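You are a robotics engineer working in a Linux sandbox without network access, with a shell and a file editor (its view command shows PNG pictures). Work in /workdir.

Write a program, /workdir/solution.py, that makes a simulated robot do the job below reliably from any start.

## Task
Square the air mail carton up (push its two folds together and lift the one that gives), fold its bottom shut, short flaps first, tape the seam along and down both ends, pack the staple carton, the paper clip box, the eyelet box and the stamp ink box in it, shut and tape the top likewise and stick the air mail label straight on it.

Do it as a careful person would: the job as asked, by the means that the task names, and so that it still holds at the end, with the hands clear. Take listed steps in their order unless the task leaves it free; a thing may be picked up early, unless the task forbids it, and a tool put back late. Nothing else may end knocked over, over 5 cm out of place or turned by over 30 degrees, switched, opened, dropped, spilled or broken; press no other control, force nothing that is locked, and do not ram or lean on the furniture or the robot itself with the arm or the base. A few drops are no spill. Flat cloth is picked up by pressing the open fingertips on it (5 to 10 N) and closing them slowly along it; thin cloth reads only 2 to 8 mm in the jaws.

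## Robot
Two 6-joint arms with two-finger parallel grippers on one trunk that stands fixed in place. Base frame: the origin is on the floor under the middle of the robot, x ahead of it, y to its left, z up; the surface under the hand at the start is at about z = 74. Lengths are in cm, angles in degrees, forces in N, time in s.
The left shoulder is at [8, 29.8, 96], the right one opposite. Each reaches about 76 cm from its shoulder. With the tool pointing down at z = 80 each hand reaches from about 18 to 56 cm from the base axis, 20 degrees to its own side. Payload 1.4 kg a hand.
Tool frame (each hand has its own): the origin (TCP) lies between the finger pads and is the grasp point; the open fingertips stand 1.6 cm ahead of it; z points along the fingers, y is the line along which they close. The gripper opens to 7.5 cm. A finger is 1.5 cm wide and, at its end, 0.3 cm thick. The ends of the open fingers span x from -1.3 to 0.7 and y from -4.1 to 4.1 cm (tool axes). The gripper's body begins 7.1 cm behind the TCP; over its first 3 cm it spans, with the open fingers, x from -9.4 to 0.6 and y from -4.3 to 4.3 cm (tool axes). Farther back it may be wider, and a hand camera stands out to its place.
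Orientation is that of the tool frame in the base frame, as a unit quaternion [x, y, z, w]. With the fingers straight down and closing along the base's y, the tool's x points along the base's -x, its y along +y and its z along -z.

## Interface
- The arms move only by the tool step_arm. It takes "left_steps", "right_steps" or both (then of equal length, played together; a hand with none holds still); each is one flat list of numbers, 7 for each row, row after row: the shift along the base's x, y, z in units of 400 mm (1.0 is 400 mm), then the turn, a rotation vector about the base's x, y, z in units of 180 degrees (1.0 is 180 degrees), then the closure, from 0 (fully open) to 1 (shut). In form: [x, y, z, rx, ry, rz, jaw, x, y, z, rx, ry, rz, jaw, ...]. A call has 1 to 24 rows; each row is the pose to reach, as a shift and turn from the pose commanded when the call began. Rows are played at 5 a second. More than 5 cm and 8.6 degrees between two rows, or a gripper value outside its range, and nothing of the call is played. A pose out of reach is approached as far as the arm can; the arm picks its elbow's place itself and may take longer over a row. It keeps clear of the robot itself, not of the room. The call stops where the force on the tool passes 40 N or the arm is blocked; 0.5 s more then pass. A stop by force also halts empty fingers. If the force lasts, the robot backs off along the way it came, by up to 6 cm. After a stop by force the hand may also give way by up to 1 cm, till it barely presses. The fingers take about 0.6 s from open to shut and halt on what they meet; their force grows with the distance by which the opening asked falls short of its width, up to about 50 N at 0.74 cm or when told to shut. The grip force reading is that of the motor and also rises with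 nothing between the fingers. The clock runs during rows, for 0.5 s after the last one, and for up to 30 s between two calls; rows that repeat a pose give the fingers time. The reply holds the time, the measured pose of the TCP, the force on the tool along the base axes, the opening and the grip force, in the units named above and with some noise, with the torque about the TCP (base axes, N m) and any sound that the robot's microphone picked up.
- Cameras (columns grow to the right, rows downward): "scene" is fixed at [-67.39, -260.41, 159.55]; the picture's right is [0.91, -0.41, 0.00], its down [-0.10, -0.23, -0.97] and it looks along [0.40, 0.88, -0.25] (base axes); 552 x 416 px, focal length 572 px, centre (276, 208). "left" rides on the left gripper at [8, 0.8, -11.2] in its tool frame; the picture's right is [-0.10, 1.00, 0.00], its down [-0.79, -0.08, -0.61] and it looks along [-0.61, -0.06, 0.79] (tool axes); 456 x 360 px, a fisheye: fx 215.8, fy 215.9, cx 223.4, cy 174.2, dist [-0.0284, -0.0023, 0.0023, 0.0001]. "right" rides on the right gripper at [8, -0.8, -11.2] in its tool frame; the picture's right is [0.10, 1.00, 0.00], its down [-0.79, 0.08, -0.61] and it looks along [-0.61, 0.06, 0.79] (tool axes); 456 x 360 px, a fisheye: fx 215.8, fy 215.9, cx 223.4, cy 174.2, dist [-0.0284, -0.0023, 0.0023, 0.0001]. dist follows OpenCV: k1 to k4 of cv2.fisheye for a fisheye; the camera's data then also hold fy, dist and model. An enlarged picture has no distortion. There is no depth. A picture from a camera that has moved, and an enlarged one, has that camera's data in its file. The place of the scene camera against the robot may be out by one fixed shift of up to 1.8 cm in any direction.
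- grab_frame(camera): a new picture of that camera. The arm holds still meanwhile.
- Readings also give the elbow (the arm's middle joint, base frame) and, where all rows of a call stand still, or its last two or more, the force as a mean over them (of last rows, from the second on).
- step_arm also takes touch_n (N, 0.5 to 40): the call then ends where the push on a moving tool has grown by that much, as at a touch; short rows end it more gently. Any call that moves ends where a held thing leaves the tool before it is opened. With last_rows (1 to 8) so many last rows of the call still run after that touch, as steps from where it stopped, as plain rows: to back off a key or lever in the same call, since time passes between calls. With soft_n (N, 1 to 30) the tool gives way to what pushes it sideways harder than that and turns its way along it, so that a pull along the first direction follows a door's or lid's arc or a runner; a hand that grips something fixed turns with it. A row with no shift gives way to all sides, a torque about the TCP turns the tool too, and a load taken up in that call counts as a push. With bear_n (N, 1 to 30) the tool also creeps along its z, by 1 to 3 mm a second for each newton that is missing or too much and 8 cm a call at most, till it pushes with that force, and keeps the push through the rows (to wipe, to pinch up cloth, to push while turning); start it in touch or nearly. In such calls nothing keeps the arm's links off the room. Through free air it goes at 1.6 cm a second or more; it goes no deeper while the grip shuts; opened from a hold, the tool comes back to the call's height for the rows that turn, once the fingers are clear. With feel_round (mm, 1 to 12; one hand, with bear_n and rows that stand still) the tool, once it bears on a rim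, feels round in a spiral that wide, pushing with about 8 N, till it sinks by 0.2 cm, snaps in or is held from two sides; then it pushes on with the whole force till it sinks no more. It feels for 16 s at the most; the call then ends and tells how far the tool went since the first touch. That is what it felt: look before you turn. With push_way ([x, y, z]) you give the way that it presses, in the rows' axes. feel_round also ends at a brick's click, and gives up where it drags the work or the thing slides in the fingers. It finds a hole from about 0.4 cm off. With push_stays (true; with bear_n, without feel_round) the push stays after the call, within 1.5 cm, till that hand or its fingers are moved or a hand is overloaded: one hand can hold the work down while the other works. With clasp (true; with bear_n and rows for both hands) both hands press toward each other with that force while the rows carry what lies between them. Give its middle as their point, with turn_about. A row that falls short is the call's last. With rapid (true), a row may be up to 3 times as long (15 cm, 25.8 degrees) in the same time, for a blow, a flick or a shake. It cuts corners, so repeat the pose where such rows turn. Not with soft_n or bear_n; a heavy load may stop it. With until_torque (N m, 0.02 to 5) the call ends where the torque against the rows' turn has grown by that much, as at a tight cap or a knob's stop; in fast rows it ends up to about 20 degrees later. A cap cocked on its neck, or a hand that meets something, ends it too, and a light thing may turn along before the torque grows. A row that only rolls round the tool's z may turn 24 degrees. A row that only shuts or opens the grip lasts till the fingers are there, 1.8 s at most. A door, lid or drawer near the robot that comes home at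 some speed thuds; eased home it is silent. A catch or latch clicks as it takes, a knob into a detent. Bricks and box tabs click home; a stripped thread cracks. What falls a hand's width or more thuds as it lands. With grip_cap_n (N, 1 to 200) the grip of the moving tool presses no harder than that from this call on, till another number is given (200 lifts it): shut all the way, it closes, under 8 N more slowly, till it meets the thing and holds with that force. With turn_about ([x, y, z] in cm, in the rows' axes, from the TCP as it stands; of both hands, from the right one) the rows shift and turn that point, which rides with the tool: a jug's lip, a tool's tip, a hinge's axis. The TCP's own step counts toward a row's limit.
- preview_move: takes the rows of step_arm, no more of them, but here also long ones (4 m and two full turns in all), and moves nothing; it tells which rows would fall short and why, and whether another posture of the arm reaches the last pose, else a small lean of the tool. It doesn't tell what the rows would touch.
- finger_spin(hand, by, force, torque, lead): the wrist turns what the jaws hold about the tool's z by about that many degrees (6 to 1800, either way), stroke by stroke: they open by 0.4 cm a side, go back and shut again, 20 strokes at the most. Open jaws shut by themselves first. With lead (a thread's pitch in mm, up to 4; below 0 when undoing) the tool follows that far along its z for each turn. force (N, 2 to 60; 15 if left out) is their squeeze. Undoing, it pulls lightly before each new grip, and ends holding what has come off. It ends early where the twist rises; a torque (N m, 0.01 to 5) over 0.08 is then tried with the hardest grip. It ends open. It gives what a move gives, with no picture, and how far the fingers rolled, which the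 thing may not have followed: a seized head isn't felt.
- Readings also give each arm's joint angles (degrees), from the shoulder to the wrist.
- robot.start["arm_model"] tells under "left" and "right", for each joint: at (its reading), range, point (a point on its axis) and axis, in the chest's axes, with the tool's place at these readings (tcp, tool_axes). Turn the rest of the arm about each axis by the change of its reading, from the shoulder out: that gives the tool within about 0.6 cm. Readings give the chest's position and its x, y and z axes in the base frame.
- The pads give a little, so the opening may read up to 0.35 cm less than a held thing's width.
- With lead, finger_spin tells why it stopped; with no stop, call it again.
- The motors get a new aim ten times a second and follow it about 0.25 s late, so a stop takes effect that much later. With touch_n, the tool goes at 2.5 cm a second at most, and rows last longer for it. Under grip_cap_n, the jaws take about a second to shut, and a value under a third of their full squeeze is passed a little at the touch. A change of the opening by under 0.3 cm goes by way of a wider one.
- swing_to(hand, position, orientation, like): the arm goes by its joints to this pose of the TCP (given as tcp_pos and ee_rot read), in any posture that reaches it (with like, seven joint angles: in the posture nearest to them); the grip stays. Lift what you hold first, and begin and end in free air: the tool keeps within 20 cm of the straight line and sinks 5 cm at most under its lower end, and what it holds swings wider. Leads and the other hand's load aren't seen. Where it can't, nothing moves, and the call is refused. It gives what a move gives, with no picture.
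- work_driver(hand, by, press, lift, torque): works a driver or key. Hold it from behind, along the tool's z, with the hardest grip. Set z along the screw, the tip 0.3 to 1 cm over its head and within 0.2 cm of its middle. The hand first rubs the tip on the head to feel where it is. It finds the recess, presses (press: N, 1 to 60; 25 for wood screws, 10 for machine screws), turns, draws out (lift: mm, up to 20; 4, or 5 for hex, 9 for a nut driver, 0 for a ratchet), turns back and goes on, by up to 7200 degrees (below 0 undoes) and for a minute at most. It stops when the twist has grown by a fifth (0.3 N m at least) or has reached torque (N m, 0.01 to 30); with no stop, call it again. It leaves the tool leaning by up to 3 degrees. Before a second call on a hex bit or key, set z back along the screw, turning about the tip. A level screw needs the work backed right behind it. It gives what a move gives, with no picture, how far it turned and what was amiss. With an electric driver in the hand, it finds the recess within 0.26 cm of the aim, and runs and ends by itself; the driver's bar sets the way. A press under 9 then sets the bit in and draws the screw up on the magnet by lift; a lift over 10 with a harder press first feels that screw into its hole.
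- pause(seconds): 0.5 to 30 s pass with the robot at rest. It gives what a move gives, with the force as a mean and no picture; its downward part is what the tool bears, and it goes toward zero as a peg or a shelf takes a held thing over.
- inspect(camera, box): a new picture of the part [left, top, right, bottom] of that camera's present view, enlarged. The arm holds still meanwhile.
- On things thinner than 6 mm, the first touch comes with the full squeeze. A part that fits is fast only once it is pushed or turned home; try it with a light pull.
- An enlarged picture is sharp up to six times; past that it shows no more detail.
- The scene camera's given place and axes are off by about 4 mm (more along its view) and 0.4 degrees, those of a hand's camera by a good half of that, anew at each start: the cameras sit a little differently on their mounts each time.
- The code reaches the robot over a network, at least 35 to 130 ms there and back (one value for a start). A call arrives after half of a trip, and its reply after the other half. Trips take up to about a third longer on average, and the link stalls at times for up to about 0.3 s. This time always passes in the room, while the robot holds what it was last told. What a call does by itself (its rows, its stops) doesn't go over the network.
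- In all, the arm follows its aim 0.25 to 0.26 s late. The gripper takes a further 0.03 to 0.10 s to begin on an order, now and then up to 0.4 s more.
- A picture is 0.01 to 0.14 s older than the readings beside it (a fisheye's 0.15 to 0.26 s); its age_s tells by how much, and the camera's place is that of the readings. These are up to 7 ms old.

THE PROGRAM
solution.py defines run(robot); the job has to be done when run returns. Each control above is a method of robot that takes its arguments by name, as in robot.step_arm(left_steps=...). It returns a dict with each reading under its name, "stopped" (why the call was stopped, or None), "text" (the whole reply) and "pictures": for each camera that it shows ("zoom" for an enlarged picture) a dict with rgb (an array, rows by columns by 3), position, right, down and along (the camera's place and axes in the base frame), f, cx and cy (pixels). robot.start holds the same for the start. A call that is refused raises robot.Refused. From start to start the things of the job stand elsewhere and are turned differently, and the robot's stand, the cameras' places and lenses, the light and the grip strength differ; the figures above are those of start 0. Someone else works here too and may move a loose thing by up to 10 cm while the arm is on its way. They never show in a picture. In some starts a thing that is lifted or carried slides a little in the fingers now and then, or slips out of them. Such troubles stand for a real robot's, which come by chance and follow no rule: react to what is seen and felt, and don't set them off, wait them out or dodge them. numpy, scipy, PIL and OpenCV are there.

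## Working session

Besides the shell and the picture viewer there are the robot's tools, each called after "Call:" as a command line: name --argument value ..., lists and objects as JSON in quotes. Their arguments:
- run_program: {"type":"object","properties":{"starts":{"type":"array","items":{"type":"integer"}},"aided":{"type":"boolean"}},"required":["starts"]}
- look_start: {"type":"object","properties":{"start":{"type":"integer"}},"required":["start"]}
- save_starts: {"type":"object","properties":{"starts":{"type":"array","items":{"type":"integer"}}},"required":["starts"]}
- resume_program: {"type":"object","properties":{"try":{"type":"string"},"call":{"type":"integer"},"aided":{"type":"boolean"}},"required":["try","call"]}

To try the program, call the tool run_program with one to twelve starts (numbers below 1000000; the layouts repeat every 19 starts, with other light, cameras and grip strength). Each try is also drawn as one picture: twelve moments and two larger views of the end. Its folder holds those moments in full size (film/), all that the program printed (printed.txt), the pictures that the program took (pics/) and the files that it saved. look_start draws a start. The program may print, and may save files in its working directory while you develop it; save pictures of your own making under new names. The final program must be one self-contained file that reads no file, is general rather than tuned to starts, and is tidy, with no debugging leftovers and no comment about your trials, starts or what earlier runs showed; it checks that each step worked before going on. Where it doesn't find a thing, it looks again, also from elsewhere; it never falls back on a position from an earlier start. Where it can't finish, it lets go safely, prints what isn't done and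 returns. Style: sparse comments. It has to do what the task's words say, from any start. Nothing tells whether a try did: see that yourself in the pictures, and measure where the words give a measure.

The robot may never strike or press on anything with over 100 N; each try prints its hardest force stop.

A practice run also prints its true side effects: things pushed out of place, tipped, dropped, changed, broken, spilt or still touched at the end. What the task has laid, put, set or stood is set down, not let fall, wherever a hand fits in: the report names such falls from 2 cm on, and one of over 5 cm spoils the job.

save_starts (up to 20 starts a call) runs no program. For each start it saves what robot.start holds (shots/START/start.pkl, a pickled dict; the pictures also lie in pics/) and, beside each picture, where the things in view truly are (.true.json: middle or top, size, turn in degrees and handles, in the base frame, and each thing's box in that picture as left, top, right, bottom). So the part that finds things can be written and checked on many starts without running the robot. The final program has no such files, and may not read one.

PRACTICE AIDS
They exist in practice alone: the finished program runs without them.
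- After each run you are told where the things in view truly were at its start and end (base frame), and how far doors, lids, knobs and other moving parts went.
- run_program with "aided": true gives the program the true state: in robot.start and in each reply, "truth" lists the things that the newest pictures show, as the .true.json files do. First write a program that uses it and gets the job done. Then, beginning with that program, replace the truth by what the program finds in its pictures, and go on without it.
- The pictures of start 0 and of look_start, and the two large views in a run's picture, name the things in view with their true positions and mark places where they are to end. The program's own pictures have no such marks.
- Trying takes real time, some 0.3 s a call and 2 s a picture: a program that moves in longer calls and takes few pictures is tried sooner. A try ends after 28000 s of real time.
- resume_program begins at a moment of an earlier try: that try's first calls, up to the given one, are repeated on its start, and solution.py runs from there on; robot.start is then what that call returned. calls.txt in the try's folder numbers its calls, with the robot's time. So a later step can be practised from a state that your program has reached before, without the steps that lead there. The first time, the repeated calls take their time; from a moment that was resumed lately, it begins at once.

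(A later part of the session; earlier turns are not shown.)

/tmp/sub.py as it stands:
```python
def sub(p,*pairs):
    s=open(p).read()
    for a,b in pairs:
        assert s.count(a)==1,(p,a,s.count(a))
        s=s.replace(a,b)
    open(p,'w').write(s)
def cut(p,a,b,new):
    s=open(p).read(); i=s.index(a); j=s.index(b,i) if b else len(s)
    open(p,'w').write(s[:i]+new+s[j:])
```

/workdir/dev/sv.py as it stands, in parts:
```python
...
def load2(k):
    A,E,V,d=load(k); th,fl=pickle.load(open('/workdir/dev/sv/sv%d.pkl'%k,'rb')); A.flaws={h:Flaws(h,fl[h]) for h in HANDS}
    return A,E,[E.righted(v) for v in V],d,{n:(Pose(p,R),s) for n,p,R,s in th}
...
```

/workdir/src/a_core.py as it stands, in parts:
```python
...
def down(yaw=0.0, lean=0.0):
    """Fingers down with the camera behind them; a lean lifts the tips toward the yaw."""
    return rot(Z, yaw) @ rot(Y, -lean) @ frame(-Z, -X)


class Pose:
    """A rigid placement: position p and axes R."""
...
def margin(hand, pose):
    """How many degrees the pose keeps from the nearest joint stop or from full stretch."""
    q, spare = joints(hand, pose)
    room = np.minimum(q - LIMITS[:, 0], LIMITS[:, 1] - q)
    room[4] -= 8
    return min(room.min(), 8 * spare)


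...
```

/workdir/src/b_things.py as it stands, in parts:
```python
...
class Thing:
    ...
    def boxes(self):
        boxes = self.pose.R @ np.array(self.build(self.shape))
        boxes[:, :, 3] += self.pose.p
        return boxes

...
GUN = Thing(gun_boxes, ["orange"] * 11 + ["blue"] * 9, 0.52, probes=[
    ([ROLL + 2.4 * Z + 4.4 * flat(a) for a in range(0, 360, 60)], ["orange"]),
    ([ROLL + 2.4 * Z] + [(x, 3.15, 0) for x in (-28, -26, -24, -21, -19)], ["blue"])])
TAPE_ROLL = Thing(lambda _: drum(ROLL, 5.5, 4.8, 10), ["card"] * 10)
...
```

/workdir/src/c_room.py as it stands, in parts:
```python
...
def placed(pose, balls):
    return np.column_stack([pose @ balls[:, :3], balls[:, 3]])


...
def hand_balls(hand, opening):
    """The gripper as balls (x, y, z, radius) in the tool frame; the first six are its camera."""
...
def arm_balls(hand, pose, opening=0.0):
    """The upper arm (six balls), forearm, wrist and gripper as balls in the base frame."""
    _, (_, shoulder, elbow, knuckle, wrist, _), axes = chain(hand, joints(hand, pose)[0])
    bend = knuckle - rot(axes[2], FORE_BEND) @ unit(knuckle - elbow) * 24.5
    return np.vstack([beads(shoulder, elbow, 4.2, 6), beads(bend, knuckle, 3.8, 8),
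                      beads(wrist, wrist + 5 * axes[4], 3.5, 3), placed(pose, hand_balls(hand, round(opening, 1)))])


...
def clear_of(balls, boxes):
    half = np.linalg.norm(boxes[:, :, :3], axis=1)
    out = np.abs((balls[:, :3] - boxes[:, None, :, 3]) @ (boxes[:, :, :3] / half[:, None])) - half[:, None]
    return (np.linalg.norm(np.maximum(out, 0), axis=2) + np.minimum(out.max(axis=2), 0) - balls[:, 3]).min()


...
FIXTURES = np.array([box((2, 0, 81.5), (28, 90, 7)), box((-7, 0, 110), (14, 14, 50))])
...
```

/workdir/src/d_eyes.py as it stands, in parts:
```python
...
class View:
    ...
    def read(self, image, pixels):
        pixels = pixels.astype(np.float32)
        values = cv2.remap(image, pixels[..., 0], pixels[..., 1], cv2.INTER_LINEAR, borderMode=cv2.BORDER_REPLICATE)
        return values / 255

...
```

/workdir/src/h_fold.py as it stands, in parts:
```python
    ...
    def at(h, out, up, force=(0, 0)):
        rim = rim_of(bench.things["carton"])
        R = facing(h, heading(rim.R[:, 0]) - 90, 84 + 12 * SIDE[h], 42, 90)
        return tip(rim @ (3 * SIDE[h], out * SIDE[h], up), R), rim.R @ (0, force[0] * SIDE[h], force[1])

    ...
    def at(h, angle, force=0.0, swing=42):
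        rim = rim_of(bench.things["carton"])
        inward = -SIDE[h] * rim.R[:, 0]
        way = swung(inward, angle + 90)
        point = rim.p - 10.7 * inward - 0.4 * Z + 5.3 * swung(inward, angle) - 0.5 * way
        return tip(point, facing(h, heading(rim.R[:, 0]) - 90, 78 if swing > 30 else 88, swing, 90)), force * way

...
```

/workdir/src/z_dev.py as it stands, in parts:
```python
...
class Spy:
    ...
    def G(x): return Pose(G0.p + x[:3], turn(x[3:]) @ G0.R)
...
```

```bash
cd /workdir; cat src/f_carry.py
```

```text
# ---------------------------------------------------------------- carrying the tape gun and the boxes

GUN_BALLS = np.vstack([beads((-28, 3.15, 0), (-17, 3.15, 0), 1.5, 5), beads((-4, 2, 0), (-0.5, 0.3, 0), 2.4, 2),
                       [(*(ROLL + 3.1 * flat(a)), 2.6) for a in range(0, 360, 45)]])
GUN_MIDDLE, GUN_WEIGHT, HANDLE = vec(-12, 4.5, 0), 4.5, 2.2
FORWARD = [Pose((-22.6, 3.15, -0.7), down(0, lean)) for lean in (0, -8, -16, 10)]
BACKWARD = Pose((-19.4, 3.15, -0.7), down(180))
HANDY = vec(36, 30, TABLE)

# In the carton: the box's place along and across the seam and its tilt; the hand's lean and its place along the box.
SLOTS = {"staple carton": (2.3, 1.2, 1, -1, 2.3), "paper clip box": (-6.0, 1.8, 8.5, 31, 0.2),
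         "eyelet box": (-6.4, -3.8, -19, 34, 0.2), "stamp ink box": (1.4, -4.2, -18, -5, 0.9)}


def way_up(pose, balls, rise):
    """From the table up into the air, out from under the robot's beam first where that is needed."""
    out = max(0, 17.5 - (placed(pose, balls) @ (1, 0, 0, -1)).min()) * X
    return [pose.shifted(by) for by in ([0.3 * Z, out + 0.3 * Z] if out[0] else []) + [out + rise * Z]]


def holds(bench, hand, width):
    return abs(bench.arms.width(hand) - width) < 1


def take_up(bench, hand, name, grip, balls, weight, rise, width, **squeeze):
    """Grips the thing under the hand and lifts it; says whether it has come along."""
    arms, at = bench.arms, bench.things[name].pose @ grip
    wide, balls = arms.opening[hand], placed(grip.inv(), balls)
    if not (arms.go(hand, at.shifted(2.5 * Z), speed=14) or arms.go(hand, at, speed=4, hold=1)):
        arms.grip(hand, 0, **squeeze)
        if holds(bench, hand, width):
            bench.room.held[hand], arms.load[hand] = balls, (weight[0] * Z, grip.inv() @ weight[1])
            arms.wait(0.5)
            stopped = arms.go(hand, way_up(at, balls, rise), speed=9)
            if holds(bench, hand, width):
                if not stopped:
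                    bench.carried[name], bench.grips[hand] = bench.things.pop(name), grip
                    return True
                arms.go(hand, at, speed=8)
    let_go(bench, hand, wide)
    arms.go(hand, at.shifted(rise * Z))
    return False


def let_go(bench, hand, opening):
    arms = bench.arms
    bench.room.held[hand], arms.load[hand], arms.point[hand] = NOTHING, (np.zeros(3), TIP), TIP
    arms.go(hand, arms.want[hand])
    arms.grip(hand, opening, grip_cap_n=200)


def set_down(bench, hand, name, pose, grip, rise, width, opening):
    """Carries the held thing to the pose and leaves it there; says whether it stayed in the hand so long."""
    arms, end = bench.arms, pose @ grip
    *low, high = way_up(end, bench.room.held[hand], rise)
    bench.room.travel(**{hand: high}, speed=15, spin=30)
    kept = holds(bench, hand, width)
    if kept:
        arms.go(hand, (low[-1] if low else end).shifted(2 * Z), speed=12)
        arms.go(hand, low[::-1] + [end], speed=4, hold=1)
    let_go(bench, hand, opening)
    if kept:
        arms.shift(hand, rise * Z)
    bench.things[name] = bench.carried.pop(name).at(pose)
    return kept


def gun_grip(bench, grips, poses):
    """The easiest of the grips for the gun at all these poses."""
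    return bench.room.easiest("right", grips, lambda grip: [(pose @ grip).shifted(z * Z) for pose in poses for z in (0, 10)],
                              but=("gun", "carton", "table"), opening=5.5, enough=2.2)


def take_gun(bench, grips, goals=()):
    """Picks the gun up; returns the grip, or None if it has been moved or has not come along."""
    def grip():
        return gun_grip(bench, grips, [bench.things["gun"].pose, *goals])[0]

    if bench.hover("gun", lambda: {"right": (bench.things["gun"].pose @ grip()).shifted(10 * Z)}, 5.5):
        chosen, bench.gun_home = grip(), bench.gun_home or bench.things["gun"].pose
        if take_up(bench, "right", "gun", chosen, GUN_BALLS, (GUN_WEIGHT, GUN_MIDDLE), 11, HANDLE):
            return chosen
    return None


def lay_gun(bench, goal, grip):
    """Sets the held gun down and says whether it is then seen to lie at the goal."""
    if not (set_down(bench, "right", "gun", goal, grip, 11, HANDLE, 5.5) and bench.see("gun", bench.views(["right"]))):
        bench.seek("gun")
    return goal.near(bench.things["gun"].pose, 2.5, 10)


def move_gun(bench, goal):
    for _ in range(6):
        if (grip := take_gun(bench, FORWARD, [goal])) and lay_gun(bench, goal, grip):
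            return
    raise Failed("the tape gun could not be moved")


def draw_gun(bench):
    """Picks the gun up the way round that taping needs."""
    for _ in range(5):
        pose = bench.things["gun"].pose
        if not pose.near(bench.gun_park, 3, 12) and gun_grip(bench, [BACKWARD], [pose])[1] < 1:
            move_gun(bench, bench.gun_park)
        if take_gun(bench, [BACKWARD]):
            return
    raise Failed("the tape gun could not be picked up")


def parking_place(bench):
    """A place aside for the gun, turned so far that it can be gripped from either end."""
    best, lane = (None, -np.inf), work_room(bench, "right")
    obstacles = bench.room.obstacles(("gun", "carton", "table"))
    places = lattice(np.arange(bench.near + 6, 50, 2), np.arange(-30, bench.right_end + 8, -2), range(25, 75, 6))
    costs = 0.02 * np.linalg.norm(places[:, :2] - (36, -38), axis=1)
    for (x, y, yaw), cost in zip(places[np.argsort(costs)], np.sort(costs)):
        pose = Pose((x, y, GUN_HEIGHT), rot(Z, yaw)) @ Pose(-ROLL)
        balls = placed(pose, GUN_BALLS)
        score = min(clear_of(balls, obstacles), apart(balls, lane) + 0.5, margin("right", pose @ BACKWARD) / 8, 2.5)
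        if "carton" in bench.things:
            score = min(score, clear_of(balls, bench.things["carton"].boxes()))
        if score - cost > best[1]:
            score = min(score, gun_grip(bench, [BACKWARD], [pose])[1], gun_grip(bench, FORWARD[:1], [pose])[1])
            best = max(best, (pose, score - cost), key=lambda pair: pair[1])
    return best[0]


def box_opening(thing):
    return min(OPEN, thing.shape[1] + 2.8)


def box_grips(thing, lean, along, skew=0, tilt=0):
    """A grip across the box from either end."""
    height = max(thing.shape[2] - 1.7, 0.8) + 0.06 * abs(tilt)
    return [Pose(R=rot(Z, end)) @ tip(vec(along, 0, height), down(skew, lean) @ rot(X, tilt)) for end in (0, 180)]


def easiest_grip(bench, name, thing, grips):
    low = (name, "table") + ("carton",) * int(bench.things["carton"].shape[0] < 45)
    return bench.room.easiest("left", grips, lambda grip: [(thing.pose @ grip).shifted(z * Z) for z in (0.3, 7)],
                              but=low, opening=box_opening(thing), enough=1.8)


def packing_grip(bench, name, thing):
    return easiest_grip(bench, name, thing, box_grips(thing, *SLOTS[name][3:]))


def any_grip(bench, name, thing):
    """The most upright grip that has room, and that room."""
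    slants = itertools.product((0, 15, -15, 30, 40, 48), (0, 15, -15), (0, 8, -8))
    return easiest_grip(bench, name, thing, [
        grip for lean, skew, tilt in sorted(slants, key=lambda slant: np.abs(slant) @ (1, 1.5, 4))
        for grip in box_grips(thing, lean, (1.9 - thing.shape[0] / 2) * (lean > 30), skew, tilt)])


def take_box(bench, name, choose):
    """Picks the box up with the grip that is chosen for it; returns that grip, or None if the box has not come along."""
    def grip():
        return choose(bench, name, bench.things[name])

    if not (bench.hover(name, lambda: {"left": (bench.things[name].pose @ grip()[0]).shifted(7 * Z)},
                        box_opening(bench.things[name])) and lies_flat(bench.things[name])):
        return None
    (chosen, ease), (length, width, height) = grip(), bench.things[name].shape
    balls = beads((-length / 3, 0, height / 2), (length / 3, 0, height / 2), width / 2, 3)
    if ease > 0.3 and take_up(bench, "left", name, chosen, balls, (1.0, height / 2 * Z), 7, width, grip_cap_n=25):
        return chosen
    bench.seek(name)
    return None


def hooking(bench, name):
    """Where the fingertips catch behind a far box, and where they pull it."""
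    thing = bench.things[name]
    pull = unit(HANDY - thing.pose.p)
    behind = np.min(thing.shape[:2] / 2 / (np.abs(pull @ thing.pose.R)[:2] + 1e-6)) + 0.6
    return thing.pose.p + (thing.shape[2] - 0.6) * Z - behind * pull, 10 * pull


def tipping(bench, name):
    """Where the fingertips press on a box that stands on edge, and where they pull it over."""
    pose, height = bench.things[name].pose, bench.things[name].shape[2]
    obstacles = bench.room.obstacles((name, "table"))
    pull = max((pose.R[:, 1], -pose.R[:, 1]), key=lambda pull: pull @ unit(HANDY - pose.p)
               + min(clear_of(beads(pose.p + 4 * pull, pose.p + (height + 1) * pull, 2, 2), obstacles), 3))
    return pose.p + height * Z + 0.3 * pull, height * (0.9 * pull - 0.3 * Z)


def drag_box(bench, name, way, opening):
    arms = bench.arms

    def stroke():
        top, pull = way(bench, name)
        points = [top + 6 * Z, top, top + pull]
        leans = [facing("left", heading(top - (6, 30, 0)), pitch, 0, roll)
                 for roll in (0, 70, -70) for pitch in (75, 60, 50, 42)[opening > 0:]]
        R = bench.room.easiest("left", leans, lambda R: [tip(p, R) for p in points], (name,), opening, 2)[0]
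        return [tip(p, R) for p in points]

    if not bench.hover(name, lambda: {"left": stroke()[0]}, opening):
        return
    (_, top, end), thing = stroke(), bench.things[name]
    pull = (end.p - top.p) * (1, 1, 0)
    if not arms.go("left", [top, (top, -2.5 * Z)], speed=6, hold=1):
        arms.go("left", (end, 2 * unit(pull) - 2 * Z), speed=5)
    arms.go("left", [arms.want["left"].shifted(-0.7 * unit(pull)), arms.want["left"].shifted(7 * Z - unit(pull))])
    bench.things[name] = thing.sides[0].at(thing.pose.shifted(0.9 * pull))
    if not bench.see(name, bench.views(["left"]), yaws=range(0, 180, 15)):
        bench.seek(name)


def readiness(bench, name, thing):
    """Over 1 where the box is out of the carton's way and can be gripped as it is to be packed."""
    return min(thing.pose.p[1] - 27, clear_of(work_room(bench, "left"), thing.boxes()), packing_grip(bench, name, thing)[1])


def free_spot(bench, name, grip):
    thing, best = bench.carried[name], (None, -np.inf)
    others = [bench.things[other].pose.p for other in BOXES if other in bench.things] + [vec(0, 0, 0)]
    spots = lattice(np.arange(max(bench.near + 5, 27), 56, 2), np.arange(31, bench.left_end - 6, 2), (TABLE,))
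    costs = 0.3 * np.maximum(11 - cdist(spots, others).min(axis=1), 0) + 0.01 * np.linalg.norm(spots - (46, 34, TABLE), axis=1)
    for spot, cost in zip(spots[np.argsort(costs)], np.sort(costs)):
        if 1.8 - cost > best[1]:
            there = thing.at(Pose(spot, rot(Z, heading(spot - (6, 30, 0)) - heading(grip.R[:, 1]) + 90)))
            score = min(readiness(bench, name, there), easiest_grip(bench, name, there, [grip])[1], 1.8)
            best = max(best, (there.pose, score - cost), key=lambda pair: pair[1])
    return best[0]


def put_aside(bench, name, grip):
    thing = bench.carried[name]
    if not (set_down(bench, "left", name, free_spot(bench, name, grip), grip, 7, thing.shape[1], box_opening(thing))
            and bench.see(name, bench.views(["left"]))):
        bench.seek(name)


def stage_box(bench, name, ready):
    """Moves the box till it lies so that ready() gives over 1 for it."""
    for _ in range(8):
        thing = bench.things[name]
        if not lies_flat(thing):
            drag_box(bench, name, tipping, 0)
        elif ready(thing) > 1:
            return
        elif any_grip(bench, name, thing)[1] < 1:
            drag_box(bench, name, hooking, 2.5)
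        elif grip := take_box(bench, name, any_grip):
            put_aside(bench, name, grip)
    raise Failed(f"the {name} could not be brought within reach")


def make_room(bench):
    feeder = np.concatenate([bench.room.fixed["feeder"], bench.things["label"].boxes()])
    for y in np.arange(-2, 4.1, 0.5):
        bench.flat_spot = vec(bench.spot[0], y, TABLE)
        if clear_of(arm_balls("right", beside_fold("right", Pose(bench.flat_spot), FOLD_GAP, 0)), feeder) > 1:
            break
    bench.room.travel(**HOME)
    bench.gun_park = parking_place(bench)
    move_gun(bench, bench.gun_park)
    bench.room.travel(right=HOME["right"])
    for name in sorted(BOXES, key=lambda name: bench.things[name].pose.p[0]):
        stage_box(bench, name, lambda thing: readiness(bench, name, thing))
```

```bash
cd /workdir; sed -n '/==== 1 /,/set_down:11/p' runs/051_start58/log.txt | cut -c1-170 | sed 's/  [a-z][a-z]=.*//'; for s in 60 62 69 72 58 61 63 66 73 75 76 78; do echo -n "$s: "; grep -E "take_up:5 \| r" runs/051_start$s/log.txt | sed 's/.* r (\([^)]*\)) e(\([^)]*\)).*F(\([^)]*\)).*/\1 F \3/' | awk '{printf "(%d %d %.1f)F%d ",$1,$2,$3,$7}'; echo; done
```

```text
==== 1 make room
[27] ~make_room:6 | l (30.4 35.9 99.2) e(-0.1 -0.1 -0.2) F(-0 -1 -0) w0.0 | r (30.2 -36.0 99.4) e(-0.3 0.0 -0.0) F(-2 0 -2) w0.0  
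[28] ~take_gun:5 | r (21.3 -30.1 84.6) e(-0.2 -0.0 0.0) F(-0 -1 1) w5.5  
[29] SEE gun (44.3 -29.5 76.9) hd 10  0.76/75 ERR(-0.5 -0.1 0.0)(0.0 0.0 -0.2)
[30] take_up:4 | r (21.1 -30.2 77.4) e(-0.2 0.1 0.3) F(1 0 -1) w5.5  
[31] take_up:4 | r (21.1 -30.2 75.4) e(-0.2 0.1 0.8) F(-1 0 11) w5.5  
[32] take_up:5 | r (21.1 -30.1 75.4) e(-0.2 0.1 0.8) F(0 -1 11) w2.2  
[34] take_up:9 | r (23.9 -30.4 85.6) e(-0.1 -0.1 0.0) F(0 0 -4) w2.2  
[35] ~set_down:4 | r (24.9 -46.2 85.5) e(0.1 0.1 -0.1) F(1 -1 -3) w2.2  
[36] set_down:7 | r (24.8 -46.1 76.5) e(-0.0 0.2 -0.1) F(0 -1 -3) w2.2  
[37] set_down:8 | r (24.9 -46.2 75.3) e(0.1 0.1 0.7) F(-0 3 13) w2.2  
[38] let_go:3 | r (24.9 -46.1 75.3) e(0.1 0.2 0.7) F(0 2 17) w2.2  
[39] let_go:4 | r (26.3 -46.7 75.5) e(1.4 -0.4 0.9) r(-1 -3 0) F(2 -0 15) w5.5  
[40] set_down:11 | r (24.6 -46.3 85.6) e(-0.2 0.0 -0.0) F(-0 -0 -2) w5.5  
60: (36 -40 74.6)F0 (33 -48 74.2)F2 (33 -48 74.4)F1 (30 -51 74.3)F1 
62: (28 -27 74.5)F1 (31 -46 74.5)F1 (31 -45 74.4)F1 (28 -48 74.6)F2 
69: (31 -30 74.4)F1 (30 -48 74.5)F3 (30 -48 74.5)F2 (29 -50 74.6)F2 
72: (37 -31 74.6)F1 (23 -50 74.6)F1 (22 -50 74.5)F3 (20 -52 74.5)F2 
58: (21 -30 75.4)F11 (26 -42 74.3)F2 (26 -43 74.5)F2 (24 -46 75.3)F15 
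61: (32 -25 74.6)F2 (32 -47 74.5)F3 (32 -46 74.6)F2 (30 -49 74.6)F2 
63: (25 -34 74.6)F1 (30 -48 74.6)F1 (30 -48 74.4)F1 (30 -48 74.5)F1 (30 -48 74.6)F1 (30 -48 74.5)F2 
66: (43 -42 74.7)F2 (31 -48 74.5)F1 (31 -48 74.5)F2 (29 -50 74.5)F1 
73: (35 -30 74.6)F2 (34 -47 74.4)F0 (62 -44 77.3)F9 (32 -48 74.0)F1 (30 -51 74.0)F1 
75: (40 -39 74.7)F2 (33 -48 74.5)F2 (35 -47 74.6)F1 (34 -47 74.6)F2 (34 -48 74.6)F3 (32 -50 74.5)F1 
76: (42 -38 74.5)F2 (31 -48 74.4)F1 (31 -48 74.5)F2 (30 -50 74.4)F1 
78: (45 -28 74.5)F1 (24 -58 74.5)F1 (23 -57 74.3)F1 (21 -59 74.5)F1 
```

```bash
cd /workdir; cat src/b_things.py | sed -n 1,106p | grep -n -A14 "^GUN\|^ROLL\|^TAPE_ROLL" | head -40; ls runs/051_start58/film | head -20; ls runs/051_start58/w_4[45]*; ls runs/051_start58/w_0[23]*
```

```text
6:ROLL, LEANING = vec(-10.65, 5.95, 0), rot(Y, 28)
7-BOXES = {"staple carton": ("green", (7.5, 4.5, 3.0)), "stamp ink box": ("purple", (8.5, 3.4, 3.4)),
8-         "paper clip box": ("red", (7.0, 5.0, 2.4)), "eyelet box": ("yellow", (5.5, 4.0, 2.8))}
9-
10-
11-def box(middle, size, R=np.eye(3)):
12-    """A box as the 3 x 4 map of the cube from -1 to 1."""
13-    return np.column_stack([R * np.array(size) / 2, middle])
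14-
15-
16-def drum(middle, radius, height, count):
17-    half = np.pi / count / 2
18-    return [box(middle, (2 * radius * np.cos(half), 2 * radius * np.sin(half), height), rot(Z, 180 * k / count))
19-            for k in range(count)]
20-
--
94:GUN = Thing(gun_boxes, ["orange"] * 11 + ["blue"] * 9, 0.52, probes=[
95-    ([ROLL + 2.4 * Z + 4.4 * flat(a) for a in range(0, 360, 60)], ["orange"]),
96-    ([ROLL + 2.4 * Z] + [(x, 3.15, 0) for x in (-28, -26, -24, -21, -19)], ["blue"])])
97:TAPE_ROLL = Thing(lambda _: drum(ROLL, 5.5, 4.8, 10), ["card"] * 10)
98-LABEL = Thing(lambda _: [box((0, 0, 0), (11.4, 7.5, 0.05))], ["white"], 0.6, probes=[
99-    (lattice((-4.2, 0, 4.2), (-2.6, 0, 2.6), (0,)), ["white"]), (lattice((-7.2, 7.2), (-2.5, 0, 2.5), (0,)), ["dark"]),
100-    (lattice((-4, 0, 4), (-5.2,), (0,)), ["dark"]), (lattice((-4, 0, 4), (5.2,), (0,)), ["dark"])])
101-FEEDER = Thing(lambda _: [box((2.6, 0, -3.6), (11.8, 12.0, 7.8))], ["black"])
102-POSTER = Thing(lambda _: [box(LEANING[:, 2] * 15.5, (0.3, 42.5, 31), LEANING)], ["white"], 0.42, probes=[
103-    (lattice((0,), (-19, -10, 0, 10, 19), (1.5, 8, 15)) @ LEANING.T, ["white", "card"]),
104-    (lattice((0,), (-12, -4, 4, 12), (6, 16, 24)) @ LEANING.T, ["card"]),
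105-    (np.vstack([lattice((-2.5,), (-18, -6, 6, 18), (0,)), lattice((0,), (-24, 24), (0,))]), ["table"])])
106-POSTER_STAND = Thing(lambda _: [box((12, 0, 6), (11, 42.5, 12))], ["white"])
00_0s.png
01_45s.png
02_74s.png
03_106s.png
04_156s.png
05_223s.png
06_278s.png
07_390s.png
08_540s.png
09_704s.png
10_782s.png
11_886s.png
runs/051_start58/w_440_check_label_l.pkl
runs/051_start58/w_441_check_label_r.pkl
runs/051_start58/w_444_take_gun_r.pkl
runs/051_start58/w_457_lay_gun_r.pkl
runs/051_start58/w_029_take_gun_r.pkl
```

```bash
cd /workdir; cat > /tmp/t3.py <<'E'
exec(open('/workdir/dev/sv.py').read())
B=GUN.at(Pose()).boxes()
print(len(B)); 
for i in range(10,20): print(i,B[i][:,3],2*np.linalg.norm(B[i][:,:3],axis=0))
roll=TAPE_ROLL.at(Pose()).boxes()
for lean in (10,0,-8,-16):
    for w in (-.7,-.2,.3,.6):
        g=Pose((-22.6,3.15,w),down(0,lean))
        print(lean,w,[round(clear_of(placed(g,hand_balls('right',o)),roll),1) for o in (2.2,5.5)],end=' | ')
    print()
E
python3 /tmp/t3.py; sed -n '/take_gun:5/,+12p' runs/051_start73/log.txt | head -0; grep -n -B14 -A32 "STOP" runs/051_start73/log.txt | cut -c1-170 | sed 's/  [a-z][a-z]=.*//'
```

```text
20
10 [-4.15  4.6   0.  ] [13.6  0.1  4.8]
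11 [-10.65   5.95   2.42] [7.1  1.41 0.1 ]
12 [-10.65   5.95   2.42] [7.1  1.41 0.1 ]
13 [-10.65   5.95   2.42] [7.1  1.41 0.1 ]
14 [-10.65   5.95   2.42] [7.1  1.41 0.1 ]
15 [-10.65   5.95   2.42] [7.1  1.41 0.1 ]
16 [-10.65   5.95   2.42] [7.1  1.41 0.1 ]
17 [-10.65   5.95   2.42] [7.1  1.41 0.1 ]
18 [-10.65   5.95   2.42] [7.1  1.41 0.1 ]
19 [-23.     3.15  -0.25] [12.95  1.9   2.7 ]
10 -0.7 [np.float64(1.5), np.float64(1.5)] | 10 -0.2 [np.float64(2.0), np.float64(2.0)] | 10 0.3 [np.float64(2.4), np.float64(2.4)] | 10 0.6 [np.float64(2.7), np.float64(2.7)] | 
0 -0.7 [np.float64(0.3), np.float64(0.3)] | 0 -0.2 [np.float64(0.8), np.float64(0.8)] | 0 0.3 [np.float64(1.3), np.float64(1.3)] | 0 0.6 [np.float64(1.6), np.float64(1.6)] | 
-8 -0.7 [np.float64(-0.7), np.float64(-0.7)] | -8 -0.2 [np.float64(-0.2), np.float64(-0.2)] | -8 0.3 [np.float64(0.3), np.float64(0.3)] | -8 0.6 [np.float64(0.6), np.float64(0.6)] | 
-16 -0.7 [np.float64(-1.3), np.float64(-1.5)] | -16 -0.2 [np.float64(-1.2), np.float64(-1.2)] | -16 0.3 [np.float64(-0.7), np.float64(-0.7)] | -16 0.6 [np.float64(-0.4), np.float64(-0.4)] | 
167-   [186] heard: rip, rip
168-[186] roll:1 | r (44.9 2.3 112.4) e(0.3 -0.3 -0.3) F(2 0 2) w2.2
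169-[187] pin:1 | l (36.6 5.7 96.3) e(-0.0 -0.0 -0.1) F(0 0 -1) w3.2
170-[188] pin:2 | l (39.6 10.6 94.4) e(-0.0 0.2 0.1) F(-2 -0 -2) w0.0
171-[189] pin:3 | l (39.6 10.7 91.6) e(-0.0 0.3 -0.1) F(1 0 11) w0.0
172-   [190] heard: rip, rip, rip
173-[190] roll:1 | r (34.4 10.2 112.3) e(0.2 -0.4 -0.2) F(0 -1 -0) w2.2
174-   [192] heard: rip, rip
175-[192] roll:1 | r (24.3 18.1 102.0) e(0.9 -0.8 0.3) r(-2 -2 -3) F(-4 2 -2) w2.2
176-   [193] heard: snap
177-[193] roll:1 | r (27.2 16.0 104.2) e(0.6 -0.5 -0.2) F(-2 5 -4) w2.2
178-[194] roll:1 | r (39.1 6.9 118.4) e(0.0 0.2 0.1) F(-1 -1 -6) w2.2
179-[195] roll_strip:33 | l (39.6 10.5 97.6) e(-0.0 0.1 -0.2) F(0 -0 -2) w0.0
180-[196] ~lay_tape:8 | l (30.6 35.8 99.5) e(0.0 -0.2 0.0) F(1 0 -0) w0.0
181:   [198] STOP stopped in row 20 (right hand): the held thing left the tool; the commanded pose is now the measured one
182-   [198] heard: thud
183-[199] ~set_down:4 | r (40.6 -44.4 89.9) e(0.0 0.0 0.0) F(-1 -0 -1) w0.0
184-[200] ~set_down:4 | r (33.1 -48.7 85.1) e(-0.1 -0.1 -0.5) F(1 -0 2) w0.0
185-[201] let_go:3 | r (32.1 -49.1 83.9) e(-1.0 -0.5 -1.7) r(-0 4 1) F(-1 1 0) w0.0
186-[202] let_go:4 | r (32.0 -49.1 83.8) e(-1.1 -0.5 -1.7) r(-0 5 1) F(0 0 1) w5.5
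187-[203] ~spy_seek:3 | l (30.1 31.4 99.6) e(0.5 -0.2 0.1) F(1 0 1) w0.0 | r (29.1 -32.3 98.7) e(-0.6 -0.5 -0.9) r(-1 -5 -0) F(1 0 1) w0.0
188-[205] regain:6 | r (29.2 -31.7 99.4) e(-0.4 -0.0 -0.2) F(-1 -0 -1) w0.0
189-[207] SEE gun (47.5 -22.5 76.9) hd 132 seek2 0.03/6 0.33/53 0.37/61 0.58/83 ERR(-0.3 -0.2 0.0)(0.0 -0.0 -0.6)
190-[208] ~check_flaps:14 | l (30.1 31.4 99.6) e(0.5 -0.2 0.0) F(0 0 0) w0.0 | r (29.2 -31.7 99.4) e(-0.4 -0.0 -0.2) F(-1 -0 -1) w0.0
191-[210] SEE carton (42.9 1.9 86.1) hd 148  0.93/167 shape(88 88 93 88 93 -1 0 3 2) ERR(-0.2 0.2 0.0)(0.0 0.1 -0.3)(1 -2 1 -3 1 -2 0 1 2)
192-[210] SEE carton (42.9 1.9 86.1) hd 148  0.94/168 shape(88 88 93 86 93 -1 0 3 3) ERR(-0.2 0.2 0.0)(0.0 0.1 -0.4)(1 -2 1 -4 1 -2 0 1 3)
193-FLAPS (0, 2) (88 86)
194-[211] ~herd:14 | l (30.8 9.5 92.5) e(0.4 -0.3 -0.2) F(-0 0 1) w7.5 | r (54.8 -6.2 92.5) e(-0.6 -0.1 -0.4) F(-4 -1 -0) w0.0
195-[213] SEE carton (43.0 1.7 86.1) hd 148  0.95/164 shape(88 89 93 89 93 0 -1 6 -0) ERR(-0.1 0.0 0.0)(-0.0 0.0 -0.4)(1 -1 1 -1 1 -0 -1 4 -0)
196-[214] herd:17 | l (32.2 8.5 88.8) e(0.5 -0.3 0.0) F(-0 0 1) w7.5 | r (53.9 -5.5 88.5) e(-0.2 0.0 -0.4) F(-4 -2 -1) w0.0
197-[215] herd:18 | l (33.6 7.8 88.7) e(0.2 0.0 -0.1) F(-9 6 0) w7.5 | r (52.0 -4.6 87.8) e(-0.4 -0.2 -1.1) F(10 -5 1) w0.0
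198-[216] herd:19 | l (42.4 13.2 88.6) e(0.5 0.1 -0.1) F(-2 7 -0) w7.5 | r (42.1 -9.0 88.4) e(0.1 0.1 -0.5) F(2 -6 -1) w0.0
199-[217] herd:22 | l (42.5 13.2 88.6) e(0.5 0.1 -0.1) F(-1 8 1) w7.5 | r (42.1 -9.0 88.4) e(0.1 0.0 -0.5) F(2 -7 -0) w0.0
200-[218] herd:22 | l (42.6 13.2 88.5) e(0.6 0.1 -0.2) F(1 8 -0) w7.5 | r (42.1 -9.0 88.4) e(0.1 0.0 -0.5) F(2 -7 -1) w0.0
201-[219] herd:24 | l (42.2 16.5 92.5) e(0.2 -0.1 -0.2) F(-1 -0 -1) w7.5 | r (41.6 -12.5 92.1) e(-0.4 0.1 -0.7) F(-1 -0 0) w0.0
202-[221] SEE carton (42.0 2.2 86.1) hd 92  0.92/202 shape(87 88 93 88 93 1 -1 6 -1) ERR(-0.1 -0.0 0.0)(0.0 -0.0 -0.3)(0 -2 1 -2 1 0 -1 4 -1)
203-[222] ~taped:2 | l (29.9 31.5 99.5) e(0.3 -0.2 -0.0) F(1 -0 1) w0.0 | r (29.3 -31.7 98.9) e(-0.3 -0.0 -0.6) F(0 1 1) w0.0
204-TAPED True
205-CHECKPOINT 6 call 225 t=424 cpu=16
206-==== 6 stand the carton on its bottom
207-[226] ~turn_over:22 | l (39.7 16.9 88.7) e(0.3 -0.2 -0.1) F(0 -0 1) w7.5 | r (40.4 -13.5 88.1) e(-0.4 -0.0 -0.7) F(0 -0 1) w7.5
208-[228] SEE carton (42.1 2.2 86.1) hd 93  0.84/155 shape(88 88 93 89 93 0 -1 6 -1) ERR(-0.0 0.0 0.0)(0.0 -0.0 0.6)(1 -2 1 -1 1 -1 -1 4 -1)
209-[229] turn_over:25 | l (39.4 13.0 85.9) e(-0.1 -0.2 0.1) F(-2 9 3) w7.5 | r (41.0 -9.9 85.6) e(0.1 -0.3 -0.2) F(1 -9 2) w7.5
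210-[230] turn_over:26 | l (42.0 13.6 83.9) e(0.3 0.1 0.0) F(-2 7 1) w7.5 | r (41.6 -9.5 83.7) e(-0.0 -0.1 -0.2) F(-1 -7 1) w7.5
211-[231] turn_over:27 | l (42.0 13.7 83.3) e(0.3 0.2 0.6) F(-4 8 4) w7.5 | r (41.9 -9.5 83.6) e(0.2 -0.1 0.8) F(-2 -8 4) w7.5
212-[232] turn_over:29 | l (42.2 16.8 86.3) e(0.3 -0.2 -0.2) F(2 1 -1) w7.5 | r (41.7 -13.0 85.8) e(-0.2 -0.0 -0.8) F(2 -1 -1) w7.5
213-[233] ~spy_seek:3 | l (29.9 31.6 99.6) e(0.3 -0.1 0.0) F(2 1 1) w0.0 | r (29.2 -31.7 99.0) e(-0.4 -0.0 -0.5) F(2 1 1) w0.0
```

```bash
cd /workdir; cat > /tmp/t3.py <<'E'
exec(open('/workdir/dev/sv.py').read())
roll=TAPE_ROLL.at(Pose()).boxes()
opts=[(0,-22.6,-.5),(-8,-22.6,.3),(-8,-23.2,.1),(-16,-22.6,.6),(-16,-24.5,.3),(-12,-23.5,.4)]
print([round(clear_of(placed(Pose((u,3.15,w),down(0,lean)),hand_balls('right',5.5)),roll),1) for lean,u,w in opts])
for k in range(19):
    A,E,V,d,F=load2(k); G=F['gun'][0]
    r=[]
    for lean,u,w in opts:
        p=G@Pose((u,3.15,w),down(0,lean)); r.append('%.1f/%.0f'%(clear_of(arm_balls('right',p,5.5)[6:],FIXTURES),margin('right',p)))
    if float(r[0].split('/')[0])<4: print(k,(G@(-22.6,3.15,0)).round(),r)
E
python3 /tmp/t3.py
```

```text
[np.float64(0.5), np.float64(0.3), np.float64(0.1), np.float64(-0.4), np.float64(-0.1), np.float64(-0.1)]
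1 [ 22. -30.  77.] ['1.4/24', '3.3/31', '3.1/30', '4.5/39', '2.9/34', '3.8/33']
6 [ 26. -35.  77.] ['2.2/35', '4.7/42', '4.2/41', '6.7/48', '5.3/45', '5.1/44']
7 [ 26. -31.  77.] ['2.1/34', '4.6/42', '4.1/41', '6.6/47', '5.2/45', '5.0/44']
11 [ 22. -40.  77.] ['1.4/28', '3.3/35', '3.1/34', '4.5/42', '2.7/37', '3.7/36']
13 [ 26. -42.  77.] ['1.9/42', '4.4/49', '3.9/48', '6.4/44', '5.1/47', '4.9/50']
```

```bash
cd /workdir; python3 - <<'E'
exec(open('/tmp/sub.py').read())
sub('src/f_carry.py',('FORWARD = [Pose((-22.6, 3.15, -0.7), down(0, lean)) for lean in (0, -8, -16, 10)]','FORWARD = [Pose((-22.6, 3.15, height), down(0, lean)) for lean, height in ((0, -0.5), (-8, 0.3), (10, -0.7))]'))
E
sed -n '/==== 9 /,/seat_in\|SEAT/p' runs/051_start73/log.txt | cut -c1-190 | sed 's/  [a-z][a-z]=.*//' | grep -v herd
```

```text
==== 9 tape the top
[353] SEE carton (41.6 1.9 79.3) hd 79  0.74/168 shape(87 85 93 81 93 54 94 53 93) ERR(-0.2 0.0 0.1)(0.0 0.1 0.3)(0 -5 3 -9 3 1 2 0 0)
[361] SEE carton (42.3 1.9 79.3) hd 137  0.83/162 shape(88 85 93 81 93 52 94 52 93) ERR(-0.0 -0.0 0.1)(0.0 0.0 0.2)(0 -5 3 -9 3 0 3 -1 0)
[363] ~take_gun:5 | r (60.2 -41.7 84.3) e(-0.5 -0.2 -0.3) r(4 -6 -19) F(-2 0 1) w5.5
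[364] SEE gun (46.9 -25.4 76.9) hd 139  0.81/88 ERR(-0.2 -0.8 0.0)(-0.0 -0.0 0.6)
[365] ~spy_seek:3 | l (29.9 31.4 99.6) e(0.3 -0.3 0.0) F(-1 -1 -1) w0.0 | r (29.1 -31.6 99.0) e(-0.4 0.1 -0.5) F(1 -1 0) w0.0
[367] SEE gun (46.7 -25.0 76.9) hd 138 seek2 0.65/94 ERR(-0.4 -0.4 0.0)(-0.0 -0.0 0.4)
[368] ~take_gun:5 | r (61.4 -43.0 84.4) e(-0.5 -0.5 -0.2) r(6 -8 -27) F(-2 -1 1) w5.5
[369] SEE gun (46.9 -25.4 76.9) hd 138  0.83/71 ERR(-0.1 -0.7 0.0)(-0.0 -0.0 0.4)
[370] take_up:4 | r (61.4 -43.3 77.8) e(-0.7 -0.4 0.7) r(6 -8 -27) F(-5 0 4) w5.4
[371] take_up:4 | r (61.5 -43.3 77.5) e(-0.6 -0.5 2.9) r(5 -8 -27) F(-10 1 13) w5.4
[372] take_up:5 | r (62.3 -44.0 77.3) e(0.2 -1.1 2.6) r(4 -10 -27) F(-4 1 9) w2.3
[374] take_up:9 | r (61.1 -43.5 84.4) e(-1.0 -0.7 -1.2) r(4 -7 -27) F(0 0 -5) w2.2
[375] ~set_down:4 | r (30.7 -51.0 85.0) e(-0.4 0.0 -0.6) F(2 -0 -5) w2.2
[376] set_down:7 | r (30.9 -51.3 77.2) e(-0.2 -0.2 0.6) F(-0 2 3) w2.2
[377] set_down:8 | r (30.9 -51.3 77.0) e(-0.2 -0.2 2.4) F(-3 4 19) w2.2
[378] let_go:3 | r (30.9 -51.4 76.9) e(-0.2 -0.3 2.3) F(0 4 20) w2.2
[379] let_go:4 | r (30.8 -51.3 77.2) e(-0.3 -0.2 2.6) F(0 0 -1) w5.5
[380] set_down:11 | r (30.7 -51.3 85.1) e(-0.4 -0.2 -0.5) F(-0 0 -1) w5.5
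[381] SEE gun (47.6 -35.7 76.9) hd 50  0.82/73 ERR(-0.6 -0.2 0.0)(0.0 0.0 -0.1)
[383] ~take_gun:5 | r (32.3 -48.6 84.0) e(-0.4 0.1 -0.6) F(2 -0 -1) w5.5
[384] SEE gun (47.6 -35.7 76.9) hd 50 UNSURE 0.47/65 0.47/65 0.11/21 0.47/65 ERR(-0.6 -0.2 0.0)(0.0 0.0 -0.1)
[385] ~spy_seek:3 | l (30.0 31.4 99.8) e(0.4 -0.3 0.2) F(-0 -0 -1) w0.0 | r (29.4 -31.8 99.0) e(-0.2 -0.1 -0.6) F(1 -1 -1) w0.0
[387] SEE gun (48.1 -35.4 76.9) hd 50 seek2 0.61/111 ERR(-0.1 0.1 0.0)(0.0 0.0 0.0)
[388] ~take_gun:5 | r (32.8 -48.5 84.1) e(-0.3 -0.1 -0.5) F(-0 1 0) w5.5
[389] take_up:4 | r (32.9 -48.4 76.8) e(-0.2 -0.0 -0.3) F(0 -0 1) w5.5
[390] take_up:4 | r (32.8 -48.5 74.0) e(-0.3 -0.1 -0.6) F(0 -1 1) w5.5
[391] take_up:5 | r (32.8 -48.5 74.0) e(-0.3 -0.0 -0.6) F(1 0 1) w2.2
[393] take_up:9 | r (32.9 -48.3 84.9) e(-0.2 0.2 -0.7) F(-0 -0 -6) w2.2
[395] ~lay_tape:3 | l (30.0 31.4 99.9) e(0.4 -0.3 0.3) F(-0 -0 -0) w0.0 | r (55.7 -7.9 109.1) e(-0.4 -0.0 -0.3) F(-0 1 -3) w2.2
SEAT 0.95/78 (-0.1 0.1 -0.1 1.1) used (0.0 0.2 0.1)(0.5 0.0 -0.0) true (0.5 0.1 -0.2)(0.2 0.3 -0.1)
```

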